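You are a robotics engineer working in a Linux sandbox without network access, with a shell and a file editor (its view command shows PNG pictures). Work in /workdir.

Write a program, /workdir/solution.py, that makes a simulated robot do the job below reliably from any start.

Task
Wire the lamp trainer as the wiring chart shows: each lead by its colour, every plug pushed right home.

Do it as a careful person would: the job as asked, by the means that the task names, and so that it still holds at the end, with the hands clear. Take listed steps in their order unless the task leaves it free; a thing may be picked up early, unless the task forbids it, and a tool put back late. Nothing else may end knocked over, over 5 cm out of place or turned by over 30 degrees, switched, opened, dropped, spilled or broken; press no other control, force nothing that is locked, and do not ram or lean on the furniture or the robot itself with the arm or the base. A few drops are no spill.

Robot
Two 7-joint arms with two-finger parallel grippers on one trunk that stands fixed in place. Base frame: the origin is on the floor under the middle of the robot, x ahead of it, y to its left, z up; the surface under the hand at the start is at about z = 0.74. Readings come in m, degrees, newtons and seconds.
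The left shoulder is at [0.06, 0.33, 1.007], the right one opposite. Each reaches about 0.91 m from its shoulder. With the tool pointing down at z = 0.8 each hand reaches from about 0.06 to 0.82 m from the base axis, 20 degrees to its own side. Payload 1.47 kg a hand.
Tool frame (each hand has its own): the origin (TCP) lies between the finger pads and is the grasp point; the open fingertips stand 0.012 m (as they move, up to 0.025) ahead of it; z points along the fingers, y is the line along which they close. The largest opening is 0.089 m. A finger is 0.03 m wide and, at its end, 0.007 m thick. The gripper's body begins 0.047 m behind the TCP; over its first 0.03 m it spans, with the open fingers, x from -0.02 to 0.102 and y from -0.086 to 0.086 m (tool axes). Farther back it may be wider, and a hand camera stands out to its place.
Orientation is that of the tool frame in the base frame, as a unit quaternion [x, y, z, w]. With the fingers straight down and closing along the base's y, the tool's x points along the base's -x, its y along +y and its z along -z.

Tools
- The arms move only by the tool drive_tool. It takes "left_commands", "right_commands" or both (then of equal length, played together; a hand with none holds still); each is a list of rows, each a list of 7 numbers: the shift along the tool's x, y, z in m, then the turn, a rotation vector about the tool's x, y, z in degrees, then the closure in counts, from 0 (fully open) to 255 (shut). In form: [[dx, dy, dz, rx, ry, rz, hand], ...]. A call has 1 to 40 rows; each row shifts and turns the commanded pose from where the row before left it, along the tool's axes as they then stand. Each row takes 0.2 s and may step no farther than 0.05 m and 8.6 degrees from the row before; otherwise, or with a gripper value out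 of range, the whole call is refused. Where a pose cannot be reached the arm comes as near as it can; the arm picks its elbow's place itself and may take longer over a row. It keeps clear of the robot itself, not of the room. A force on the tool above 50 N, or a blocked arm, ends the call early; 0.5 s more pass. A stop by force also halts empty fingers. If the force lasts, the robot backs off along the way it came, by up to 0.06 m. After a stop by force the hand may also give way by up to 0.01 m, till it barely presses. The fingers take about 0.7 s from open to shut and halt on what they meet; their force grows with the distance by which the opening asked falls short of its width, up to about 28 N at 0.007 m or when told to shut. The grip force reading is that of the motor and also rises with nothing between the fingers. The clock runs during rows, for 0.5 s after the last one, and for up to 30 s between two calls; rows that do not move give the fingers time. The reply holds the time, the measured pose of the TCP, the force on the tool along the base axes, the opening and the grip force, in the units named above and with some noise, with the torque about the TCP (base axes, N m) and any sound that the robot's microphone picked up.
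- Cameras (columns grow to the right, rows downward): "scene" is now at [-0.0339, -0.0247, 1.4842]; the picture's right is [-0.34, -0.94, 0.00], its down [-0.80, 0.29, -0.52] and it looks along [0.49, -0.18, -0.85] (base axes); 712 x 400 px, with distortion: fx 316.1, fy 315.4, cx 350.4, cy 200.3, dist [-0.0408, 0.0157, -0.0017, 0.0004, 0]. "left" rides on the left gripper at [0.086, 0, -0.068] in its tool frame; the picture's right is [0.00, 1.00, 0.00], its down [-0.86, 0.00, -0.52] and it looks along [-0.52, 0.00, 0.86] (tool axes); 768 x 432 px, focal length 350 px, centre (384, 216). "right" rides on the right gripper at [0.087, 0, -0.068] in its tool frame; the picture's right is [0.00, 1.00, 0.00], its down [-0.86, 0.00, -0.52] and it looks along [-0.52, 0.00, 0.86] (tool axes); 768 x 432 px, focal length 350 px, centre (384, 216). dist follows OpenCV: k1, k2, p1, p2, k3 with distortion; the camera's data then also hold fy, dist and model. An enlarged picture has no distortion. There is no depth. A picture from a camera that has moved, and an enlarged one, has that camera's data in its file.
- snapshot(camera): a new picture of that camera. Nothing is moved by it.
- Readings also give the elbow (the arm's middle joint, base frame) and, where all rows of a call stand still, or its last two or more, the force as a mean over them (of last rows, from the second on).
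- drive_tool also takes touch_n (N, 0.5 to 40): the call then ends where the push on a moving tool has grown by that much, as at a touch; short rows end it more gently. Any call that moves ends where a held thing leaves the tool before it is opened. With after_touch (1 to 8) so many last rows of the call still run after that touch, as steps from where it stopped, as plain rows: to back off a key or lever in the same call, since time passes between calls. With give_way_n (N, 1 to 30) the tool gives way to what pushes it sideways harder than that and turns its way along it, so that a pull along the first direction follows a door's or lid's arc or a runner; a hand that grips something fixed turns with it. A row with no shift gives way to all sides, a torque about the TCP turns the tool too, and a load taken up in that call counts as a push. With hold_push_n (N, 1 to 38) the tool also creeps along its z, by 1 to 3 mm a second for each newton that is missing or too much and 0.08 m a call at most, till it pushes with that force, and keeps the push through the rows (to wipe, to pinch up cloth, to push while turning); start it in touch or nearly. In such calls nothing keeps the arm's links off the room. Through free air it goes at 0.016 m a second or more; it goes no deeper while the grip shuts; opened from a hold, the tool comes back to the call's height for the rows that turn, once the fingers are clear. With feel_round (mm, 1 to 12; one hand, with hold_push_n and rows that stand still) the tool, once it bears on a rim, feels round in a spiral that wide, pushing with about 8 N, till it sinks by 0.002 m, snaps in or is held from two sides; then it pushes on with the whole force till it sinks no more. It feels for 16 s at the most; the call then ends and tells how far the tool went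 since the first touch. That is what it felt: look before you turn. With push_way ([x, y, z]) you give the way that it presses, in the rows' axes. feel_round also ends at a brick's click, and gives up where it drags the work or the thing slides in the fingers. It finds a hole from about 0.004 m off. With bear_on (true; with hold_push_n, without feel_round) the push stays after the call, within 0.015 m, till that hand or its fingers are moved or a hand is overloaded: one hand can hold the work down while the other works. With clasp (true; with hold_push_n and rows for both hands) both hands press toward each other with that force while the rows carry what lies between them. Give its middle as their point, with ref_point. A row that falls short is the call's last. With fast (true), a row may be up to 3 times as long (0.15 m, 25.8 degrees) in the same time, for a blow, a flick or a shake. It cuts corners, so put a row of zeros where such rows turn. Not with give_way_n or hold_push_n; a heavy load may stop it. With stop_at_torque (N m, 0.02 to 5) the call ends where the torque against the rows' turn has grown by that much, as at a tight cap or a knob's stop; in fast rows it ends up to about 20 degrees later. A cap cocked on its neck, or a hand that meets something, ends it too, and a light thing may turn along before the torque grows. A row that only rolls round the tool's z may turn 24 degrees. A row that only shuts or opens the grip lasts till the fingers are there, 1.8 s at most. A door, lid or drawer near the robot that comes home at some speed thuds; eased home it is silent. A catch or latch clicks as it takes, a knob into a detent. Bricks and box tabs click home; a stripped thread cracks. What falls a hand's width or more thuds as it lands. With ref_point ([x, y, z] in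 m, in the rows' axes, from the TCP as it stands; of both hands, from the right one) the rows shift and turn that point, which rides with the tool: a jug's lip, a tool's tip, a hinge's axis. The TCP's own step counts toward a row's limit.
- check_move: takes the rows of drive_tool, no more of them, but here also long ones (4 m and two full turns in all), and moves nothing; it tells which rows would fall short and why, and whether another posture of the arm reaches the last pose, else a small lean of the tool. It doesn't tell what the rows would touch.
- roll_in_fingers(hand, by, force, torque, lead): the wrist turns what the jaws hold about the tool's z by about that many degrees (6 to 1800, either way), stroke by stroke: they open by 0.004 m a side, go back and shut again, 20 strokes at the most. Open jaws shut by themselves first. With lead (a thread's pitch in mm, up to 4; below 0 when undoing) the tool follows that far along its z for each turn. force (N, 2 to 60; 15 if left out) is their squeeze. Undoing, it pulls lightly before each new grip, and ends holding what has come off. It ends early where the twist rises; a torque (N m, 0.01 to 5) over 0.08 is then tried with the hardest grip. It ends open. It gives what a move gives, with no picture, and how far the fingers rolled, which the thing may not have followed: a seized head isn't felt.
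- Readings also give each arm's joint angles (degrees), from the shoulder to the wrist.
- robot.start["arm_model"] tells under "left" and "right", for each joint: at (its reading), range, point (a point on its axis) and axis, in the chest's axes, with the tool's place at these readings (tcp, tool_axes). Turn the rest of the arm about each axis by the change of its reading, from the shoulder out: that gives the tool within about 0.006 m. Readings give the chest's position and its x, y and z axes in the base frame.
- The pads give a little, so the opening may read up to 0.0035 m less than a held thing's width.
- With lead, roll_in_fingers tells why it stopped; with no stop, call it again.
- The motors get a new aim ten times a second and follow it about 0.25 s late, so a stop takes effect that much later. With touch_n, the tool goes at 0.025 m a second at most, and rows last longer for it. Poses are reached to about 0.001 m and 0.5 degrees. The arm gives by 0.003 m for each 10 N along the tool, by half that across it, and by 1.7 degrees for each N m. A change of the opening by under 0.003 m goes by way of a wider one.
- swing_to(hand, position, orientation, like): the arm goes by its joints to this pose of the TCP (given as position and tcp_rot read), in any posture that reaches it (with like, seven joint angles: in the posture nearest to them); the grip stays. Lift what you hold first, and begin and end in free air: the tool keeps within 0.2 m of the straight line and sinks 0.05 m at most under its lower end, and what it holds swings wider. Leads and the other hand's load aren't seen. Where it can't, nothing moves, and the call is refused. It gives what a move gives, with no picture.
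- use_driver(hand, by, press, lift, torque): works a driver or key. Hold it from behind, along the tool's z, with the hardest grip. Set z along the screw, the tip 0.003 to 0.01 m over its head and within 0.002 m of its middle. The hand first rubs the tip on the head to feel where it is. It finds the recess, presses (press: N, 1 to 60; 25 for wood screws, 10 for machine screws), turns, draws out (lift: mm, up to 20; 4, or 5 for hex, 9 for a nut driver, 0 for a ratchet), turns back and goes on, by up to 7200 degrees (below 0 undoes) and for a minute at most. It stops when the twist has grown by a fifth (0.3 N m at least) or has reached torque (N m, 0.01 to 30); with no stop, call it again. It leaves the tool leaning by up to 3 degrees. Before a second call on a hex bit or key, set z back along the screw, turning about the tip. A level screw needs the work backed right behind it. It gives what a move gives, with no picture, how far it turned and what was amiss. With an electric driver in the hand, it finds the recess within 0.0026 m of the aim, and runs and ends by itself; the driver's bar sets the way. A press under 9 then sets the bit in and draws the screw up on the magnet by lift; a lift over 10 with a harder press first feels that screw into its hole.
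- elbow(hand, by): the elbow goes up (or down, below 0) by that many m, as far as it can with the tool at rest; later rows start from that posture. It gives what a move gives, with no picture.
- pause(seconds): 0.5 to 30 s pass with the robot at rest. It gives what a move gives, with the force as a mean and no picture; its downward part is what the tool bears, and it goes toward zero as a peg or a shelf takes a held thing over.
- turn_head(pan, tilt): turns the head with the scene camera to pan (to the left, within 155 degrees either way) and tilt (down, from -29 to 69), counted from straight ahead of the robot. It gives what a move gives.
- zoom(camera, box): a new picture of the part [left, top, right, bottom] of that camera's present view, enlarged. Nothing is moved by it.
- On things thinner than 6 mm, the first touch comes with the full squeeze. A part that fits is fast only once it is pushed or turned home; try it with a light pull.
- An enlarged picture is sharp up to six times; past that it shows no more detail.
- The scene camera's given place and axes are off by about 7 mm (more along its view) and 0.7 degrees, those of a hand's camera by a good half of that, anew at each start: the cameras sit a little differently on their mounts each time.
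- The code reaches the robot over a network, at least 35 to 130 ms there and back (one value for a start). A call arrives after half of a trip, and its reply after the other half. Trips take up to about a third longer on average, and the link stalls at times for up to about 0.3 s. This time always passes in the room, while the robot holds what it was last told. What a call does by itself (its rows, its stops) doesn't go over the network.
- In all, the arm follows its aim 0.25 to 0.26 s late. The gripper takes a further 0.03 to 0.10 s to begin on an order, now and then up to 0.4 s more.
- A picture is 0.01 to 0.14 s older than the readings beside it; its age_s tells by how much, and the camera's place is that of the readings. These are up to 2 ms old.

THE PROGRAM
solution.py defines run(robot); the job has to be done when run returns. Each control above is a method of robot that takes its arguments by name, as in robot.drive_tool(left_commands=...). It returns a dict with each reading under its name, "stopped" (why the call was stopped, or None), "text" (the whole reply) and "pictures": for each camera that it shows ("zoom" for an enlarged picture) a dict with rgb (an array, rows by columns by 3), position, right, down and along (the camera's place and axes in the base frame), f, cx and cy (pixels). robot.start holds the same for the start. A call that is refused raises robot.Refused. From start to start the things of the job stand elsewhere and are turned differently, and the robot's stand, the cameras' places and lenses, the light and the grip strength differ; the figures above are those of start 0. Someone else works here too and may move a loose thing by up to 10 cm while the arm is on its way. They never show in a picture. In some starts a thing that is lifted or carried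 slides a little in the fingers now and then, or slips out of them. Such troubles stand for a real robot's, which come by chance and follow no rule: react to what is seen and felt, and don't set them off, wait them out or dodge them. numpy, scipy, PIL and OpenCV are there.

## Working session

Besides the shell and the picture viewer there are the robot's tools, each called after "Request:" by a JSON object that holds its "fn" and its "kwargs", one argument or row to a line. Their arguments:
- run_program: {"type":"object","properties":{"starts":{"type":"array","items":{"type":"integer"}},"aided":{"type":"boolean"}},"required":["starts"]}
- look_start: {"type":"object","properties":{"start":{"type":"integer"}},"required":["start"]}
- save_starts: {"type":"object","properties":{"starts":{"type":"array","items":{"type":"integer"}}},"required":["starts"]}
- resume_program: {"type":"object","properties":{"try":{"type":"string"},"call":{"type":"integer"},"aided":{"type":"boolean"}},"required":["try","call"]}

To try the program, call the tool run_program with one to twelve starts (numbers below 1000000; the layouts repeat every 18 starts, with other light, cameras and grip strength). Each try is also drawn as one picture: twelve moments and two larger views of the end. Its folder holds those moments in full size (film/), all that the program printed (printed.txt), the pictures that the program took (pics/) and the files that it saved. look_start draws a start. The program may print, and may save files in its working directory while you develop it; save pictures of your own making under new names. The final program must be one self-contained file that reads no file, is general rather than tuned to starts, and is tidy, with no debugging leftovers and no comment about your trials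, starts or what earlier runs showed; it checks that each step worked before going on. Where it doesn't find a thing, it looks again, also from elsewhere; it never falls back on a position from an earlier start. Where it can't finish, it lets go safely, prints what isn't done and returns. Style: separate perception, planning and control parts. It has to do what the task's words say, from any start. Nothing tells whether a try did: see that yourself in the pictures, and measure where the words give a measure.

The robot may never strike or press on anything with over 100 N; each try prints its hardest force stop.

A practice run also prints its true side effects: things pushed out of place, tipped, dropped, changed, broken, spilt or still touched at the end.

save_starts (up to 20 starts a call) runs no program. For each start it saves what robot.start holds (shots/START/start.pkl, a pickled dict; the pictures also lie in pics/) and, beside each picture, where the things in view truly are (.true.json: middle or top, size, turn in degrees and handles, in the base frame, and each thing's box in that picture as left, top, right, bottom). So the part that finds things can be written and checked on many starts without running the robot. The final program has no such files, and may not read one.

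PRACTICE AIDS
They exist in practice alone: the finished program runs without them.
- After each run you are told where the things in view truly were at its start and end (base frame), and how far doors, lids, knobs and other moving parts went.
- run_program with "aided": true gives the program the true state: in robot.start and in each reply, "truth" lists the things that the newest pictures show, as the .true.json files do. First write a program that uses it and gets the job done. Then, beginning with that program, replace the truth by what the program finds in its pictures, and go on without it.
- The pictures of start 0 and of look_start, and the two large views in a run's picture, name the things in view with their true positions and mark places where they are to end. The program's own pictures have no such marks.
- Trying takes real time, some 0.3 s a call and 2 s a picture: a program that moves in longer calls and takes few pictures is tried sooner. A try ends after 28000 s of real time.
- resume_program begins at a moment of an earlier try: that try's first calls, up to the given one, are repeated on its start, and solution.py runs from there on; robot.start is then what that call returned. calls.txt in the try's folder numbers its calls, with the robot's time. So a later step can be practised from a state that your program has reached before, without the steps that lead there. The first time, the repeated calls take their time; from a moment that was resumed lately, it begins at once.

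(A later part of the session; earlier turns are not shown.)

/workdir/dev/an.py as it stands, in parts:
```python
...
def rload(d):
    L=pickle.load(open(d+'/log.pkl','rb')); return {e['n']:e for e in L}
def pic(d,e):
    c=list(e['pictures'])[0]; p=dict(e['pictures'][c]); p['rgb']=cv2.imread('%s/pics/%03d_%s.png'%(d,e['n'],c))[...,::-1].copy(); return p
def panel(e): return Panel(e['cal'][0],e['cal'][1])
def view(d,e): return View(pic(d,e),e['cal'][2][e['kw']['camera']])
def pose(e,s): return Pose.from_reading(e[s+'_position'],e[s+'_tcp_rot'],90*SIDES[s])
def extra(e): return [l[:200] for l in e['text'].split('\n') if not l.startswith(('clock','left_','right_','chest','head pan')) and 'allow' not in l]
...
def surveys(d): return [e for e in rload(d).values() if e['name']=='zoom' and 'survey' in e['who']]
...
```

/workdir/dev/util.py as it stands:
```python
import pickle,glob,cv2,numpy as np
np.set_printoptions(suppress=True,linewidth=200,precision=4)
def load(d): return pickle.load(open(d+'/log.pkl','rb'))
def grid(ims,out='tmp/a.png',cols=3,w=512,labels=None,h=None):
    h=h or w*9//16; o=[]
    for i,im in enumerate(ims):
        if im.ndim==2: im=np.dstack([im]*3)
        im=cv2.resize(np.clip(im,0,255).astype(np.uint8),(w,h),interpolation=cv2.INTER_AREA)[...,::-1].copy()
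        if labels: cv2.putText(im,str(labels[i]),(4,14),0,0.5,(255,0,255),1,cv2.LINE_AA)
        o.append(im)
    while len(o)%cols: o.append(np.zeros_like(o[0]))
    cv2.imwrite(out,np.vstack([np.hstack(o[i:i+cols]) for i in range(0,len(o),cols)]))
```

```bash
cd /workdir && ./py dev/an.py 009_start3 129 136 | cut -c1-300; ./py dev/an.py 009_start3 186 203 | cut -c1-400; echo; ./py dev/an.py 009_start12 73 79 | cut -c1-400; echo; ./py dev/an.py 009_start8 203 206 | cut -c1-300; grep -h -E "^\[(12[0-9]|13[0-9]|1[5-9][0-9]|20[0-9])\]" runs/009_start3/notes.txt | cut -c1-130; ./py - <<'E'
from an import *
ims=[];lab=[]
for s,ids in ((3,(131,134,184,189,198,200)),(12,(74,76)),(2,(99,))):
    d=f'runs/009_start{s}'; L=rload(d)
    for n in ids:
        while not L[n]['pictures']: n+=1
        ims.append(pic(d,L[n])['rgb']); lab.append((s,n))
grid(ims,'tmp/a.png',3,600,lab)
E
```

```text
129 check_move ['every row is in reach']
130 drive_tool pick/move/follow r 14 216.0 [-207.4  122.9   42.8] [-97.3  11.9  -0.1] F [-0.4, 0.1, 0.3] w 0.0265 J [22, -1, 13, 143, -12, 47, -40] []
131 zoom 
132 drive_tool pick/move/follow r 2 218.2 [-207.4  122.3   13.1] [-98.5  11.8   0.1] F [0.9, 0.2, 0.5] w 0.0265 J [22, 3, 13, 143, -14, 42, -36] []
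133 drive_tool plug_in/pick/follow r 3 220.0 [-207.   121.9   -6.7] [-98.5  11.8   0.1] F [0.2, -0.7, -1.3] w 0.0265 J [22, 7, 12, 144, -16, 39, -34] ["stopped in row 1 (right hand): the force on the tool changed by as much as was asked; the commanded pose now lies on the row's line, as far along as
134 zoom 
135 drive_tool plug_in/pick/set_grip r 2 221.6 [-206.9  122.    -6.6] [-98.5  11.8   0.1] F [-0.2, -0.1, -0.2] w 0.0003 J [22, 7, 12, 144, -16, 39, -34] []
136 drive_tool run/work/follow r 1 222.5 [-208.6  151.3   -6.1] [-98.5  11.8   0.1] F [-0.2, -0.4, -0.3] w 0.0003 J [23, 3, 14, 148, -15, 38, -32] []
186 zoom 
187 drive_tool pick/move/follow r 2 307.3 [-218.4  133.2   14.5] [-160.9   12.1   -0.2] F [-1.2, -0.1, -0.9] w 0.0259 J [40, 3, -11, 143, 4, 46, 7] []
188 drive_tool plug_in/pick/follow r 3 309.6 [-220.   134.6  -14.9] [-160.9   12.1   -0.2] F [-0.1, 0.0, 0.2] w 0.0259 J [40, 7, -11, 144, 6, 41, 6] []
189 zoom 
190 drive_tool plug_in/pick/set_grip r 2 311.0 [-219.6  134.6  -14.8] [-160.9   12.1   -0.2] F [-0.2, 0.1, -0.4] w 0.0118 J [40, 7, -11, 144, 6, 41, 6] []
191 zoom 
192 drive_tool plug_in/move/follow r 25 316.9 [-119.7   56.8   64.4] [-11.8  12.  -17.8] F [-0.1, -1.1, 0.3] w 0.0118 J [45, 14, -4, 120, -24, 55, -114] []
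193 drive_tool place/move/follow r 7 318.9 [-119.9   56.8   24.6] [-11.3  11.9 -17.8] F [0.1, -0.4, -0.8] w 0.0118 J [44, 18, -4, 122, -26, 50, -112] []
194 drive_tool place/move/follow r 3 320.2 [-119.8   56.6   22.3] [-11.3  11.9 -17.8] F [-0.3, 0.0, -0.7] w 0.0118 J [44, 18, -4, 122, -26, 49, -111] []
195 zoom 
196 drive_tool place/move/follow r 5 322.0 [-119.9   44.9   23.5] [-11.3  11.9 -17.8] F [0.4, 0.3, 0.6] w 0.0118 J [44, 20, -4, 120, -26, 49, -113] []
197 drive_tool place/move/follow r 3 323.2 [-119.6   43.6   23. ] [-11.5  12.1 -17.8] F [-0.4, 0.1, -0.9] w 0.0118 J [44, 20, -4, 120, -26, 49, -113] []
198 zoom 
199 drive_tool work/plug_in/push r 3 327.8 [-119.6   25.2   23. ] [-11.5   8.3 -19.8] F [-0.8, -0.8, -0.4] w 0.0118 J [41, 24, -3, 113, -22, 55, -118] ['the right tool went since the first touch: [0.0068, -0.001, -0.0001]', 'heard: snap', 'stopped in row 3 (right hand): it sank and bears again, or is held from two sides; the commanded pose is now the measured one']
200 zoom 
201 drive_tool run/work/follow r 1 329.0 [-119.9   54.9   23.7] [-11.5   8.3 -19.8] F [-0.3, 0.0, -0.2] w 0.0118 J [42, 21, -2, 118, -22, 54, -115] ['heard: pop']
202 drive_tool run/work/set_grip r 2 330.2 [-119.9   54.9   23.7] [-11.5   8.3 -19.8] F [0.2, -0.7, -0.9] w 0.0297 J [42, 21, -2, 118, -22, 54, -115] []
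203 drive_tool work/park/follow r 11 333.0 [-464.4  114.4  262.5] [-40.   -0.1   0.2] F [0.1, 0.5, 0.0] w 0.0297 J [22, -45, -25, 137, -17, 86, -135] []

73 drive_tool place/move/follow l 3 122.8 [25.8 45.1 22.1] [-5.3 11.7  0.1] F [0.3, 0.7, 0.1] w 0.012 J [15, 20, 10, 123, -16, 26, -147] []
74 zoom 
75 drive_tool work/plug_in/push l 3 126.8 [26.  28.9 24.8] [-4.9 10.2  0.3] F [-0.6, 0.1, -1.0] w 0.012 J [14, 23, 11, 118, -15, 30, -149] ['the left tool went since the first touch: [0.0128, -0.0002, 0.0023]', 'stopped in row 3 (left hand): it sank and bears again, or is held from two sides; the commanded pose is now the measured one']
76 zoom 
77 drive_tool run/work/follow l 1 127.7 [26.9 57.4 23.8] [-4.9 10.2  0.3] F [-0.5, 0.0, 0.5] w 0.012 J [14, 19, 11, 125, -16, 28, -147] []
78 drive_tool run/work/set_grip l 2 129.0 [25.3 57.5 23.5] [-4.9 10.1  0.4] F [0.3, 0.0, 0.6] w 0.0301 J [14, 19, 11, 124, -16, 28, -147] []
79 drive_tool work/park/follow l 11 131.8 [293.5 291.3 268.7] [39.6  0.  -0.3] F [-0.5, -0.6, -0.7] w 0.0301 J [-5, -41, -7, 137, -4, 83, -150] []

203 drive_tool pick/move/follow l 15 385.7 [-29.6  93.7  44.9] [20.6 12.   0. ] F [1.2, 0.3, 0.7] w 0.0269 J [53, 14, 6, 125, -21, 41, -85] []
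204 zoom 
205 drive_tool pick/move/follow l 22 392.7 [-34.4  97.8  20.9] [200.5   5.    1.2] F [-12.2, -0.9, -1.9] w 0.0269 J [69, 18, -15, 123, 16, 40, 63] ['stops so far: 1, the hardest at 50 N', 'stopped in row 22 (left hand): the force on the tool passed its limit at 50 N (the readings are from after the 
206 drive_tool run/work/follow l 1 393.5 [-34.5 123.3  24.6] [200.5   5.7   1.3] F [-0.2, 0.0, 0.8] w 0.0269 J [71, 16, -14, 126, 15, 40, 66] ['stops so far: 1, the hardest at 50 N']
[123] push 2 [-0.4 21.   0.1] [-0.7  0.3 -1.4] [-5.33  0.51  1.12] 5.1 stopped in row 3 (left hand): it sank and bears again, or i
[128] -- yellow right 7 [-0.219  0.122] -98 1.0 t 50.4
[133] down yellow 0.84 False stopped in row 1 (right hand): the force on the tool changed by as much as was asked; the commanded p
[135] SETBACK the grip on the yellow plug reads 0.0003
[139] -- yellow right 7 [-0.216  0.123] -98 1.0 t 227.1
[151] disc [ 0.3 -0. ] w 0.0117
[155] push 7 [-0.4 21.1  0.5] [-0.4  2.1 -0.1] [-5.94  0.42  0.17] 4.5 stopped in row 3 (right hand): it sank and bears again, or 
[161] -- blue right 8 [-0.22   0.086] -154 0.99 t 261.2
[161] shift blue [-0.22   0.086 -0.039] Grasp(pose=Pose(position=array([ 0.4088, -0.1656,  0.7672]), heading=np.float64(25.5), til
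[165] down blue 0.81 True None [ 0.6  0.8 -0.1] [ 0.23 -0.07  0.22]
[172] -- blue right 8 [-0.223  0.117] -159 1.0 t 279.0
[172] shift blue [-0.223  0.117 -0.039] Grasp(pose=Pose(position=array([ 0.3777, -0.1626,  0.7672]), heading=np.float64(-159.0), t
[176] down blue 0.91 True None [-0.4  0.6  0.7] [ 0.08  0.29 -0.15]
[183] -- blue right 8 [-0.225  0.146] -160 1.0 t 298.7
[188] down blue 0.84 True None [-2.1 -1.   1.2] [-0.02 -0.04 -0.08]
[195] disc [ 0.3 -0.2] w 0.0118
[199] push 8 [ 0.6 20.9  0.1] [-0.7  4.2 -0.9] [-6.61 -0.08  1.37] 4.6 stopped in row 3 (right hand): it sank and bears again, or 
[200] SETBACK not home
[204] -- blue right 8 [-0.255  0.038] -50 1.0 t 333.0
[204] shift blue [-0.255  0.038 -0.039] Grasp(pose=Pose(position=array([ 0.4419, -0.2064,  0.7712]), heading=np.float64(-49.5), ti
[208] down blue 0.81 False stopped in row 3 (right hand): the force on the tool changed by as much as was asked; the commanded pos[ WARN:0@0.497] global loadsave.cpp:275 findDecoder imread_('runs/009_start3/pics/134_zoom.png'): can't open/read file: check file path/integrity
Traceback (most recent call last):
  File "<stdin>", line 7, in <module>
  File "/workdir/dev/an.py", line 7, in pic
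    c=list(e['pictures'])[0]; p=dict(e['pictures'][c]); p['rgb']=cv2.imread('%s/pics/%03d_%s.png'%(d,e['n'],c))[...,::-1].copy(); return p
                                                                 ~~~~~~~~~~~~~~~~~~~~~~~~~~~~~~~~~~~~~~~~~~~~~~^^^^^^^^^^
TypeError: 'NoneType' object is not subscriptable
```

View /workdir/tmp/a.png

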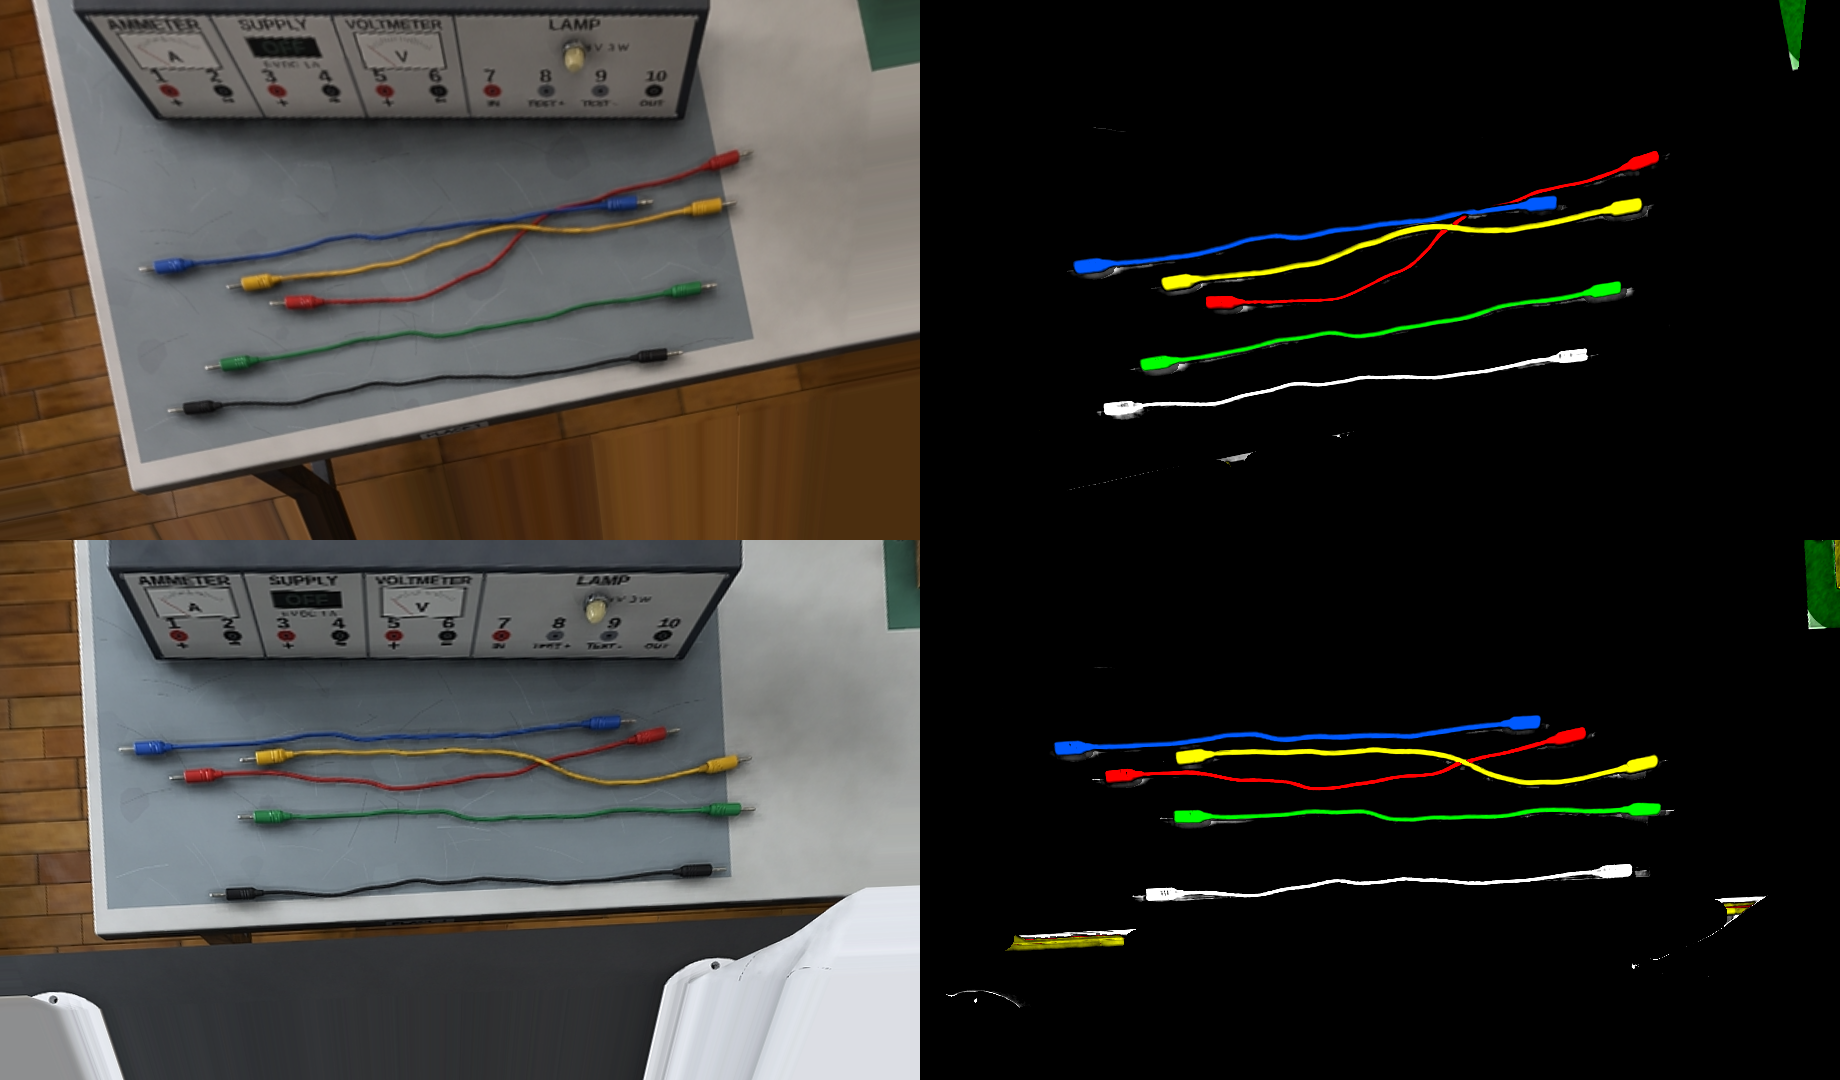

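```bash
cd /workdir && ls runs/009_start3/pics | grep png | tr '\n' ' '; du -sh runs/009_start3/*; cat runs/009_start3/printed.txt | tail -5
```

```text
000_left.png 000_right.png 000_scene.png 005_scene.png 006_zoom.png 007_zoom.png 008_zoom.png 010_left.png 013_left.png 015_left.png 018_left.png 020_left.png 024_right.png 027_right.png 029_right.png 032_right.png 034_right.png 037_zoom.png 041_zoom.png 044_zoom.png 047_zoom.png 052_zoom.png 057_zoom.png 059_zoom.png 073_zoom.png 077_zoom.png 080_zoom.png 082_zoom.png 087_zoom.png 093_zoom.png 095_zoom.png 100_zoom.png 104_zoom.png 107_zoom.png 109_zoom.png 116_zoom.png 120_zoom.png 122_zoom.png 128_zoom.png 131_zoom.png 135_zoom.png 137_zoom.png 143_zoom.png 146_zoom.png 148_zoom.png 153_zoom.png 156_zoom.png 160_zoom.png 165_zoom.png 169_zoom.png 172_zoom.png 174_zoom.png 179_zoom.png 182_zoom.png 184_zoom.png 190_zoom.png 192_zoom.png 195_zoom.png 202_zoom.png 204_zoom.png 208_zoom.png 214_zoom.png 218_zoom.png 221_zoom.png 223_zoom.png 227_zoom.png 231_zoom.png 233_zoom.png 237_zoom.png 239_zoom.png 243_zoom.png 249_zoom.png 252_zoom.png 255_zoom.png 258_zoom.png 261_zoom.png 264_zoom.png 266_zoom.png 270_zoom.png 274_zoom.png 277_zoom.png 279_zoom.png 282_zoom.png 286_zoom.png 289_zoom.png 293_zoom.png 296_zoom.png 299_zoom.png 301_zoom.png 307_zoom.png 310_zoom.png 312_zoom.png 316_zoom.png 318_zoom.png 322_zoom.png 328_zoom.png 331_zoom.png 334_zoom.png 336_zoom.png 343_zoom.png 346_zoom.png 348_zoom.png 352_zoom.png 353_zoom.png 8.0K	runs/009_start3/calls.txt
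3.3M	runs/009_start3/film
1.6M	runs/009_start3/film.png
1.4M	runs/009_start3/log.pkl
8.0K	runs/009_start3/notes.txt
36M	runs/009_start3/pics
4.0K	runs/009_start3/printed.txt
48K	runs/009_start3/solution.py
[135] SETBACK the grip on the yellow plug reads 0.0003
[200] SETBACK not home
```

```bash
cd /workdir && ./py - <<'E'
s=open('dev/an.py').read()
s=s.replace("""    L=pickle.load(open(d+'/log.pkl','rb')); return {e['n']:e for e in L}""","""    L=pickle.load(open(d+'/log.pkl','rb'))
    fs=[f for f in sorted(glob.glob(d+'/pics/*.png'),key=lambda f:int(os.path.basename(f).split('_')[0])) if '/000_' not in f]
    E=[e for e in L if e['pictures']]
    if len(fs)!=len(E): print('picture count',len(fs),len(E))
    for e,f in zip(E,fs): e['file']=f
    return {e['n']:e for e in L}""").replace("""cv2.imread('%s/pics/%03d_%s.png'%(d,e['n'],c))""","cv2.imread(e['file'])")
open('dev/an.py','w').write(s)
E
sed -n '1,12p;130,134p' runs/009_start3/calls.txt | tr '\n' ';'; ./py - <<'E'
from an import *
ims=[];lab=[]
for s,ids in ((3,(131,134,186,189,198,200)),(12,(74,76)),(2,(99,102,104,112))):
    d=f'runs/009_start{s}'; L=rload(d)
    for n in ids:
        while not L[n]['pictures']: n+=1
        ims.append(pic(d,L[n])['rgb']); lab.append((s,n))
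grid(ims,'tmp/a.png',3,560,lab)
ims=[];lab=[]
for s,ids in ((2,(2,4,5,8,9,11)),(3,(2,4,5,6,12,13)),(12,(4,5,9,11))):
    d=f'runs/009_start{s}'; S=surveys(d)
    for n in ids:
        e=S[min(n,len(S)-1)]; ims.append(pic(d,e)['rgb'][60:,40:680]); lab.append((s,e['n']))
grid(ims,'tmp/b.png',4,480,lab,h=255)
E
```

```text
1 3.3 s drive_tool;2 6.7 s drive_tool;3 7.9 s turn_head;4 8.2 s snapshot;5 8.3 s zoom;6 8.8 s zoom;7 9.2 s zoom;8 12.5 s drive_tool;9 12.7 s snapshot;10 16.2 s drive_tool;11 16.4 s snapshot;12 19.1 s drive_tool;130 216.0 s drive_tool;131 216.1 s zoom;132 218.2 s drive_tool;133 220.0 s drive_tool;134 220.2 s zoom;
```

```bash
cd /workdir && ls && wc -l src/*.py dev/*.py && cat src/a_head.py src/b_see.py
```

```text
dev
pics
py
runs
shots
solution.py
src
start0
tmp
   104 src/a_head.py
   403 src/b_see.py
   182 src/c_plan.py
   144 src/d_ctl.py
   165 src/e_job.py
    27 dev/an.py
     6 dev/build.py
    27 dev/e1.py
    29 dev/e2.py
    48 dev/e3.py
    30 dev/e4.py
    59 dev/lib0.py
    31 dev/m1.py
    57 dev/m2.py
    18 dev/mont.py
    38 dev/rec.py
   998 dev/sol.py
    21 dev/t1.py
    28 dev/t2.py
    22 dev/t3.py
    12 dev/util.py
  2449 total
"""Wires the lamp trainer as its wiring chart shows.

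Perception finds the socket row, reads the chart and finds the plugs.  Planning
picks the next plug, hand and path so that no lead gets tied into another.
Control moves the arms and checks each step.  Lengths are in m, angles in degrees.
"""

import itertools
from dataclasses import dataclass, replace

import cv2
import numpy as np
from scipy import ndimage
from scipy.optimize import least_squares
from scipy.spatial.transform import Rotation

# ------------------------------------------------------------------ the things

COLOURS = ("red", "yellow", "green", "blue", "black")
SIDES = {"left": 1, "right": -1}
UP = np.array([0.0, 0.0, 1.0])
ROUGH_TABLE = 0.74

SOCKETS = tuple(range(1, 11))
RED_SOCKETS = (1, 3, 5, 7)
SOCKET_PITCH = 0.051
SOCKET_HEIGHT = 0.045
SOCKET_RADIUS = 0.008
TRAINER_HALF_WIDTH = 0.265
TRAINER_DEPTH = 0.102
TRAINER_HEIGHT = 0.134
LAMP_LATERAL = -0.153

# Places along a plug's axis, counted from its middle toward the pin.
PLUG_TAIL, PLUG_BACK, PLUG_FACE, PLUG_TIP = -0.027, -0.016, 0.011, 0.027
PLUG_RADIUS = 0.006
BODY_RADIUS = 0.00575
CABLE_LENGTH = 0.41


def direction(heading):
    return np.array([np.cos(np.radians(heading)), np.sin(np.radians(heading)), 0.0])


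def heading_of(vector):
    return float(np.degrees(np.arctan2(vector[1], vector[0])))


def wrap(angle):
    return (angle + 180.0) % 360.0 - 180.0


def unit(vector):
    return vector / np.linalg.norm(vector, axis=-1, keepdims=True)


def socket_lateral(number):
    return SOCKET_PITCH * (5.5 - number)


@dataclass(frozen=True)
class Panel:
    """The trainer's front: the middle of its socket row and the heading into it."""

    centre: np.ndarray
    heading: float

    @property
    def axes(self):
        """Rows: to the left along the panel, out of the panel, up."""
        return np.array([direction(self.heading + 90), -direction(self.heading), UP])

    @property
    def table(self):
        return self.centre[2] - SOCKET_HEIGHT

    def point(self, lateral, out=0.0, up=0.0):
        return self.centre + np.stack(np.broadcast_arrays(lateral, out, up), -1) @ self.axes

    def on_table(self, lateral, out, height=PLUG_RADIUS):
        return self.point(lateral, out, height - SOCKET_HEIGHT)

    def socket(self, number):
        return self.point(socket_lateral(number))

    def local(self, points):
        return (np.asarray(points) - self.centre) @ self.axes.T


@dataclass(frozen=True)
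class Plug:
    """A loose plug: its middle, and the heading and upward pitch of its pin."""

    colour: str
    centre: np.ndarray
    heading: float
    pitch: float = 0.0
    score: float = 1.0

    def point(self, along, across=0.0):
        along, across = np.broadcast_arrays(along, across)
        return (self.centre + along[..., None] * direction(self.heading)
                + across[..., None] * direction(self.heading + 90))


# ------------------------------------------------------------------ perception

class View:
    """A picture with its camera's place, corrected by the camera's mounting error."""

    def __init__(self, picture, mount=np.zeros(6)):
        self.picture = picture
        given = np.array([picture["right"], picture["down"], picture["along"]], float)
        self.axes = Rotation.from_rotvec(mount[3:]).as_matrix() @ given
        self.position = np.asarray(picture["position"], float) + mount[:3] @ given
        self.focal = float(picture["f"])
        self.middle = np.array([picture["cx"], picture["cy"]], float)
        self.rgb = picture["rgb"]

    def project(self, points):
        local = (np.asarray(points) - self.position) @ self.axes.T
        return self.middle + self.focal * local[..., :2] / np.maximum(local[..., 2:], 1e-3)

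    def shows(self, points, margin=0.0):
        pixels = self.project(points)
        size = np.array(self.rgb.shape[1::-1])
        return np.all((pixels > margin) & (pixels < size - margin), axis=-1)

    def sample(self, points):
        """The colours at these points in space, as floats."""
        pixels = (self.project(points) - 0.5).astype(np.float32)
        return cv2.remap(self.rgb.astype(np.float32), pixels[..., 0], pixels[..., 1],
                         cv2.INTER_LINEAR, borderMode=cv2.BORDER_REPLICATE)


def ramp(value, low, high):
    return np.clip((value - low) / (high - low), 0.0, 1.0)


def colour_shares(rgb, grey):
    """How well each pixel fits each lead colour, from 0 to 1, beside a given grey."""
    red, green, blue = np.moveaxis(rgb / grey, -1, 0)
    top = np.maximum(np.maximum(red, green), blue)
    scale = top + 0.08
    spread = (top - np.minimum(np.minimum(red, green), blue)) / scale
    return {
        "red": ramp((red - np.maximum(green, blue)) / scale, 0.25, 0.5) * ramp(green / scale, 0.5, 0.4),
        "yellow": ramp((np.minimum(red, green) - blue) / scale, 0.15, 0.35) * ramp(green / scale, 0.45, 0.55),
        "green": ramp((green - np.maximum(red, blue)) / scale, 0.1, 0.3),
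        "blue": ramp((blue - np.maximum(red, green)) / scale, 0.12, 0.35),
        "black": ramp(top, 0.72, 0.42) * ramp(spread, 0.42, 0.28),
    }


def colour_strength(rgb, grey, colour):
    """A measure of one colour that is linear in the pixel values, so that blur leaves edges in place."""
    weights = {"red": (1, -0.5, -0.5), "yellow": (0.5, 0.5, -1), "green": (-0.75, 1, -0.25),
               "blue": (-0.75, -0.25, 1), "black": (-0.33, -0.34, -0.33)}[colour]
    return ((rgb / grey - 1) @ np.array(weights)).astype(np.float32)


def ground_grey(rgb):
    """The colour of the plain ground that fills most of a picture."""
    pixels = rgb.reshape(-1, 3)[::5].astype(np.float32)
    top = pixels.max(axis=1)
    plain = pixels[(top - pixels.min(axis=1) < 0.3 * top) & (top > 50)]
    return np.median(plain if len(plain) else pixels, axis=0) + 1.0


def find_panel(view):
    """Looks for the socket row: red and dark discs at their pitch on a light panel."""
    cell = 0.002
    xs, ys = np.arange(0.25, 0.85, cell), np.arange(-0.6, 0.6, cell)
    grid = np.stack(np.broadcast_arrays(xs[:, None], ys[None, :], ROUGH_TABLE + SOCKET_HEIGHT), -1)
    rgb = view.sample(grid)

    def spots(image):
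        inner = cv2.blur(image, (5, 3))
        beside = np.maximum(np.roll(inner, 8, axis=1), np.roll(inner, -8, axis=1))
        return cv2.dilate(np.clip(inner - beside, 0, 0.5), np.ones((2, 2), np.uint8))

    grey = ground_grey(rgb)
    red = spots(colour_shares(rgb, grey)["red"].astype(np.float32))
    dark = spots(-(rgb[..., 1] / grey[1]).astype(np.float32))
    best = (0.0, None)
    for heading in np.arange(-35.0, 35.1, 0.5):
        total = np.zeros_like(red)
        for number in SOCKETS:
            shift = -np.round(direction(heading + 90)[:2] * socket_lateral(number) / cell).astype(int)
            total += np.roll(red if number in RED_SOCKETS else 0.6 * dark, shift, axis=(0, 1))
        where = np.unravel_index(np.argmax(total), total.shape)
        if total[where] > best[0]:
            best = (total[where], Panel(grid[where], float(heading)))
    return best[1] if best[0] > 1.5 else None


def fit_disc(view, panel, lateral, up):
    """The middle of a socket's disc near this place on the panel, or None."""
    angles = np.linspace(0, 2 * np.pi, 36, endpoint=False)
    rays = np.stack([np.cos(angles), np.sin(angles)], -1)
    middle = np.array([lateral, up])
    for reach in (0.003, 0.0015):
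        radii = SOCKET_RADIUS + np.arange(-reach, reach, 0.0001)
        places = middle + rays[:, None] * radii[None, :, None]
        points = panel.point(places[..., 0], 0.0, places[..., 1])
        if not view.shows(points).all():
            return None
        rise = ndimage.gaussian_filter1d(view.sample(points)[..., 1], 4, axis=1, order=1, mode="nearest")
        edge = radii[np.argmax(rise, axis=1)]
        clear = rise.max(axis=1) > max(0.8, 0.3 * np.percentile(rise.max(axis=1), 80))
        if clear.sum() < 20:
            return None
        rim = middle + rays[clear] * edge[clear, None]
        fit = least_squares(lambda p: np.linalg.norm(rim - p[:2], axis=1) - p[2],
                            np.r_[middle, SOCKET_RADIUS], loss="cauchy", f_scale=0.0002, x_scale=0.001)
        middle = fit.x[:2]
    if np.sum(np.abs(fit.fun) < 0.0004) < 25 or abs(fit.x[2] - SOCKET_RADIUS) > 0.0008:
        return None
    return middle


def find_sockets(view, panel, numbers, slack):
    """The pixels of those empty sockets that show within slack of where they should."""
    cell, half = 0.001, 11
    room = int(slack / cell) + 5
    steps = np.arange(-room - half, room + half + 1) * cell
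    span = np.arange(-half, half + 1) * cell
    disc = ramp(np.hypot(span[:, None], span[None, :]), SOCKET_RADIUS - cell, SOCKET_RADIUS + cell)
    matches = {}
    for number in numbers:
        if view.shows(panel.socket(number), 8):
            patch = view.sample(panel.point(socket_lateral(number) + steps[:, None], 0.0, steps[None, :]))
            match = cv2.matchTemplate(patch[..., 1], disc.astype(np.float32), cv2.TM_CCOEFF_NORMED)
            matches[number] = np.clip(match, 0, 1) ** 3
    if not matches:
        return {}
    together = sum(ndimage.maximum_filter(match, 5) for match in matches.values())[5:-5, 5:-5]
    row, column = np.unravel_index(np.argmax(together), together.shape)
    found = {}
    for number, match in matches.items():
        near = match[row:row + 11, column:column + 11]
        shift = (np.array(np.unravel_index(np.argmax(near), near.shape)) + (row, column) - room) * cell
        middle = fit_disc(view, panel, socket_lateral(number) + shift[0], shift[1]) if near.max() > 0.15 else None
        if middle is not None:
            found[number] = view.project(panel.point(middle[0], 0.0, middle[1]))
    return found


class Calibration:
    """Fits the panel's pose and the cameras' mounting errors to all sockets seen."""

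    SPREAD = {"scene": (0.006, 0.008), "left": (0.003, 0.005), "right": (0.003, 0.005)}

    def __init__(self, panel):
        self.panel = panel
        self.mounts = {camera: np.zeros(6) for camera in self.SPREAD}
        self.sightings = []

    def view(self, camera, picture):
        return View(picture, self.mounts[camera])

    def add(self, camera, picture, slack):
        found = find_sockets(self.view(camera, picture), self.panel, SOCKETS, slack)
        if len(found) >= 2:
            self.sightings.append((camera, picture, np.array(list(found)), np.array(list(found.values()))))
            self.solve()
        return len(found)

    def misfit(self, panel, mounts):
        """Per picture, how far each socket shows from where it should, in mm at the socket."""
        errors = []
        for camera, picture, numbers, pixels in self.sightings:
            view, points = View(picture, mounts[camera]), panel.socket(numbers)
            depth = (points - view.position) @ view.axes[2]
            errors.append((view.project(points) - pixels) * (1000 * depth / view.focal)[:, None])
        return errors

    def solve(self):
        def unpack(x):
            return Panel(x[:3], float(np.degrees(x[3]))), dict(zip(self.SPREAD, x[4:].reshape(-1, 6)))

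        def residuals(x):
            errors = np.concatenate(self.misfit(*unpack(x))).ravel() / 0.15
            softened = errors / (1 + (errors / 2) ** 2) ** 0.4
            return np.r_[softened, x[4:] / spread, (x[2] - SOCKET_HEIGHT - ROUGH_TABLE) / 0.02]

        spread = np.repeat(list(self.SPREAD.values()), 3)
        start = np.r_[self.panel.centre, np.radians(self.panel.heading), np.concatenate(list(self.mounts.values()))]
        self.panel, self.mounts = unpack(least_squares(residuals, start, x_scale=0.005, max_nfev=60).x)


def terminal_rings(rgb):
    """The middles of the small closed rings in a picture."""
    grey = rgb.max(axis=2).astype(np.float32) / 2 + rgb.min(axis=2) / 2
    paper = cv2.dilate(cv2.GaussianBlur(grey, (0, 0), 1.5), np.ones((15, 15), np.uint8))
    rings = []
    for level in (0.6, 0.7, 0.8):
        count, _, stats, middles = cv2.connectedComponentsWithStats((grey > level * paper).astype(np.uint8), connectivity=4)
        for (_, _, width, height, area), middle in zip(stats[1:count], middles[1:count]):
            round_hole = 20 <= area <= 900 and 0.65 < width / height < 1.55 and area > 0.62 * width * height
            if round_hole and all(np.linalg.norm(middle - other) > 3 for other in rings):
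                rings.append(middle)
    return np.array(rings).reshape(-1, 2)


def ring_rows(rings):
    """Yields the rows of ten evenly spaced rings, each from left to right."""
    for first, second in itertools.permutations(rings, 2):
        step = second - first
        if not (15 < step[0] < 90 and abs(step[1]) < 0.6 * step[0]):
            continue
        row = [first, second]
        while len(row) < len(SOCKETS):
            misses = np.linalg.norm(rings - (2 * row[-1] - row[-2]), axis=1)
            if misses.min() > 0.1 * step[0]:
                break
            row.append(rings[np.argmin(misses)])
        if len(row) == len(SOCKETS):
            yield np.array(row)


def read_chart(rgb):
    """Maps each colour to its two socket numbers, by the line under each terminal."""
    for row in ring_rows(terminal_rings(rgb)):
        pitch = np.linalg.norm(row[-1] - row[0]) / (len(row) - 1)
        downs, sides = np.linspace(0.3, 0.7, 7) * pitch, np.linspace(-0.3, 0.3, 25) * pitch
        wiring = {colour: [] for colour in COLOURS}
        for number, (x, y) in zip(SOCKETS, row):
            columns, rows = np.meshgrid(x + sides, y + downs)
            patch = cv2.remap(rgb, columns.astype(np.float32), rows.astype(np.float32), cv2.INTER_LINEAR)
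            shares = colour_shares(patch.astype(np.float32), ground_grey(patch))
            strength = {colour: np.median(np.sort(share, axis=1)[:, -3:].mean(axis=1)) for colour, share in shares.items()}
            colour = max(COLOURS, key=lambda name: strength[name] * (0.6 if name == "black" else 1.0))
            if strength[colour] > 0.4:
                wiring[colour].append(number)
        if all(len(numbers) == 2 for numbers in wiring.values()):
            return {colour: tuple(numbers) for colour, numbers in wiring.items()}
    return None


def hidden_by_trainer(view, panel, points):
    low = np.array([-TRAINER_HALF_WIDTH - 0.005, -TRAINER_DEPTH - 0.005, -SOCKET_HEIGHT])
    high = np.array([TRAINER_HALF_WIDTH + 0.005, 0.007, TRAINER_HEIGHT - SOCKET_HEIGHT + 0.003])
    eye = panel.local(view.position)
    rays = panel.local(points) - eye + 1e-9
    near, far = np.sort([(low - eye) / rays, (high - eye) / rays], axis=0)
    return near.max(axis=-1) < np.minimum(far.min(axis=-1), 1.0)


def round_kernel(size):
    return cv2.getStructuringElement(cv2.MORPH_ELLIPSE, (size, size))


class TableMap:
    """Where each lead colour shows on the table, seen from above in the panel's axes."""

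    CELL = 0.001

    def __init__(self, view, panel, laterals, outs):
        self.panel = panel
        self.corner = np.array([laterals[0], outs[0]])
        lateral, out = np.meshgrid(np.arange(*laterals, self.CELL), np.arange(*outs, self.CELL), indexing="ij")
        points = panel.on_table(lateral, out)
        self.rgb = view.sample(points)
        seen = view.shows(points) & ~hidden_by_trainer(view, panel, points)
        grey = ground_grey(self.rgb[seen] if seen.any() else self.rgb)
        self.top = self.table_top(self.rgb / grey, seen)
        light = cv2.medianBlur(np.clip(self.rgb.mean(axis=2), 0, 255).astype(np.uint8), 45) / grey.mean()
        grey = grey * np.clip(light, 0.6, 1.25)[..., None]
        self.shares = {}
        for colour, fit in colour_shares(self.rgb, grey).items():
            strength = colour_strength(self.rgb, grey, colour)
            peak = cv2.dilate(cv2.blur(strength * (fit > 0.5), (3, 3)), np.ones((9, 9), np.uint8))
            low, high = (0.55, 0.8) if colour == "black" else (0.3, 0.65)
            self.shares[colour] = np.minimum(fit, ramp(strength / np.maximum(peak, 0.2), low, high)) * self.top
        self.drop_shadows()

    @staticmethod
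    def table_top(tint, seen):
        """The largest plain, light area, with the leads that lie on it."""
        top = tint.max(axis=2)
        plain = (seen & (top > 0.45) & (top - tint.min(axis=2) < 0.36 * top)).astype(np.uint8)
        plain = cv2.morphologyEx(plain, cv2.MORPH_OPEN, round_kernel(5))
        labels, count = ndimage.label(cv2.morphologyEx(plain, cv2.MORPH_CLOSE, round_kernel(33)))
        if count == 0:
            return seen
        return ndimage.binary_fill_holes(labels == 1 + np.argmax(np.bincount(labels.ravel())[1:])) & seen

    def drop_shadows(self):
        """The dark seam along a coloured lead is its shadow, not the black lead."""
        coloured = sum(share for colour, share in self.shares.items() if colour != "black") > 0.5
        bodies = cv2.morphologyEx(coloured.astype(np.uint8), cv2.MORPH_OPEN, round_kernel(9))
        seams = cv2.dilate(bodies, round_kernel(15)) | cv2.dilate(coloured.astype(np.uint8), round_kernel(5))
        self.shares["black"] = self.shares["black"] * (1 - 0.7 * seams.astype(np.float32))

    def share(self, colour, points):
        cells = (self.panel.local(points)[..., :2] - self.corner) / self.CELL
        return ndimage.map_coordinates(self.shares[colour], np.moveaxis(cells, -1, 0), order=1)

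    def likeness(self, plug, shifts):
        """How much each shifted plug looks right: a thick body, bare flanks and pin, a cable behind."""
        def share(along, across):
            points = plug.point(np.array(along)[:, None], np.array(across)[None, :])
            return self.share(plug.colour, points + shifts[:, None, None])

        body = np.linspace(-0.014, 0.009, 7)
        filled = share(body, [-0.004, -0.002, 0, 0.002, 0.004]).mean(axis=(1, 2))
        flanks = share(body, [-0.0095, 0.0095]).mean(axis=1)
        ahead = share([0.015, 0.018, 0.022], [-0.005, -0.003, 0, 0.003, 0.005]).mean(axis=(1, 2))
        neck = share([-0.019, -0.022, -0.025], [-0.001, 0.001]).mean(axis=(1, 2))
        tail = share([-0.03, -0.035, -0.04], np.linspace(-0.005, 0.005, 7))
        cable = tail.max(axis=2).mean(axis=1) - tail[..., [0, -1]].min(axis=2).mean(axis=1)
        return filled - 0.35 * flanks.sum(axis=1) - 0.5 * ahead + 0.2 * (neck - 1) + 0.3 * (cable - 1)

    def best_plug(self, colour, centre, headings, reach, step):
        steps = np.arange(-reach, reach + step / 2, step)
        best = None
        for heading in headings:
            plug = Plug(colour, centre, wrap(heading))
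            shifts = plug.point(steps[:, None], steps[None, ::2] / 3).reshape(-1, 3) - centre
            scores = self.likeness(plug, shifts)
            if best is None or scores.max() > best.score:
                best = replace(plug, centre=centre + shifts[np.argmax(scores)], score=float(scores.max()))
        return best

    def plugs(self, colour):
        """The loose plugs of this colour, the surest first."""
        share = self.shares[colour]
        thick = cv2.blur(share, (9, 9)) - cv2.blur(share, (31, 31))
        thick = cv2.GaussianBlur(thick, (0, 0), 3) * (cv2.blur(share, (31, 31)) < 0.55)
        found = []
        for cell in np.argwhere((thick > 0.27) & (thick == ndimage.maximum_filter(thick, 15))):
            centre = self.panel.on_table(*(self.corner + cell * self.CELL))
            plug = self.best_plug(colour, centre, range(0, 360, 12), 0.012, 0.003)
            if plug.score > 0.25:
                plug = self.best_plug(colour, plug.centre, plug.heading + np.arange(-9, 10, 1.5), 0.003, 0.001)
                found.append(plug)
        kept = []
        for plug in sorted(found, key=lambda plug: -plug.score):
            if plug.score > 0.45 and all(np.linalg.norm(plug.centre - other.centre) > 0.018 for other in kept):
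                kept.append(plug)
        return kept


def plug_outline(view, centre, axis):
    """Pixels on the outline of a plug's body, and the outward normals there."""
    toward = view.position - centre
    front = unit(toward - axis * (toward @ axis))
    side = np.cross(axis, front)
    alongs = np.linspace(PLUG_BACK + 0.002, PLUG_FACE - 0.002, 10)[:, None]
    angles = np.radians(np.linspace(-60, 60, 12))[:, None]
    front = front if toward @ axis < PLUG_FACE else -front
    points = np.r_[alongs * axis + BODY_RADIUS * side, alongs * axis - BODY_RADIUS * side,
                   PLUG_FACE * axis + BODY_RADIUS * (np.cos(angles) * front + np.sin(angles) * side)]
    tangents = np.r_[np.tile(axis, (20, 1)), np.cos(angles) * side - np.sin(angles) * front]
    pixels = view.project(centre + points)
    normals = unit(view.project(centre + points + 0.0001 * tangents) - pixels)[:, ::-1] * (1, -1)
    return pixels, normals * np.sign(np.sum(normals * (pixels - view.project(centre)), axis=1, keepdims=True))


def fit_outline(views, colour, place, spread):
    """Fits a plug to its edges in the pictures.

    place maps the unknowns to the plug's middle and axis; spread tells how far
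    each may be from zero.  Gives the unknowns and the share of edges that fit.
    """
    images = [colour_strength(view.rgb, ground_grey(view.rgb), colour) for view in views]
    unknowns = np.zeros(len(spread))
    for reach in (0.004, 0.002, 0.001):
        edges = []
        for view, image in zip(views, images):
            centre, axis = place(unknowns)
            scale = view.focal / ((centre - view.position) @ view.axes[2])
            pixels, normals = plug_outline(view, centre, axis)
            steps = np.linspace(-reach, reach, 81) * scale
            tracks = pixels[:, None] + normals[:, None] * steps[:, None] - 0.5
            profiles = ndimage.map_coordinates(image, [tracks[..., 1], tracks[..., 0]], order=1, mode="nearest")
            width = max(0.00025 * scale, 1.0) / (steps[1] - steps[0])
            fall = -ndimage.gaussian_filter1d(profiles, width, axis=1, order=1, mode="nearest") * width
            edges.append((view, pixels + normals * steps[np.argmax(fall, axis=1), None], normals,
                          (fall.max(axis=1) > 0.02) / scale))

        def misses(x):
            return np.concatenate([np.sum((plug_outline(view, *place(x))[0] - found) * normals, axis=1) * weights
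                                   for view, found, normals, weights in edges])

        def residuals(x):
            errors = misses(x) / (0.15 * reach)
            return np.r_[errors / (1 + errors ** 2) ** 0.4, x / spread]

        unknowns = least_squares(residuals, unknowns, x_scale=spread).x
    seen = np.concatenate([weights > 0 for *_, weights in edges])
    return unknowns, float(np.mean(seen & (np.abs(misses(unknowns)) < 0.0005)))


def plug_axis(heading, pitch):
    return direction(heading) * np.cos(np.radians(pitch)) + UP * np.sin(np.radians(pitch))


def refine_plug(views, plug):
    """The plug's exact pose from close pictures, with the share of its outline that fits as score."""
    def place(x):
        return plug.centre + x[:3], plug_axis(plug.heading + x[3], plug.pitch + x[4])

    x, score = fit_outline(views, plug.colour, place, np.array([0.005, 0.005, 0.0003, 10.0, 0.5]))
    return Plug(plug.colour, plug.centre + x[:3], wrap(plug.heading + x[3]), plug.pitch + x[4], score)
```

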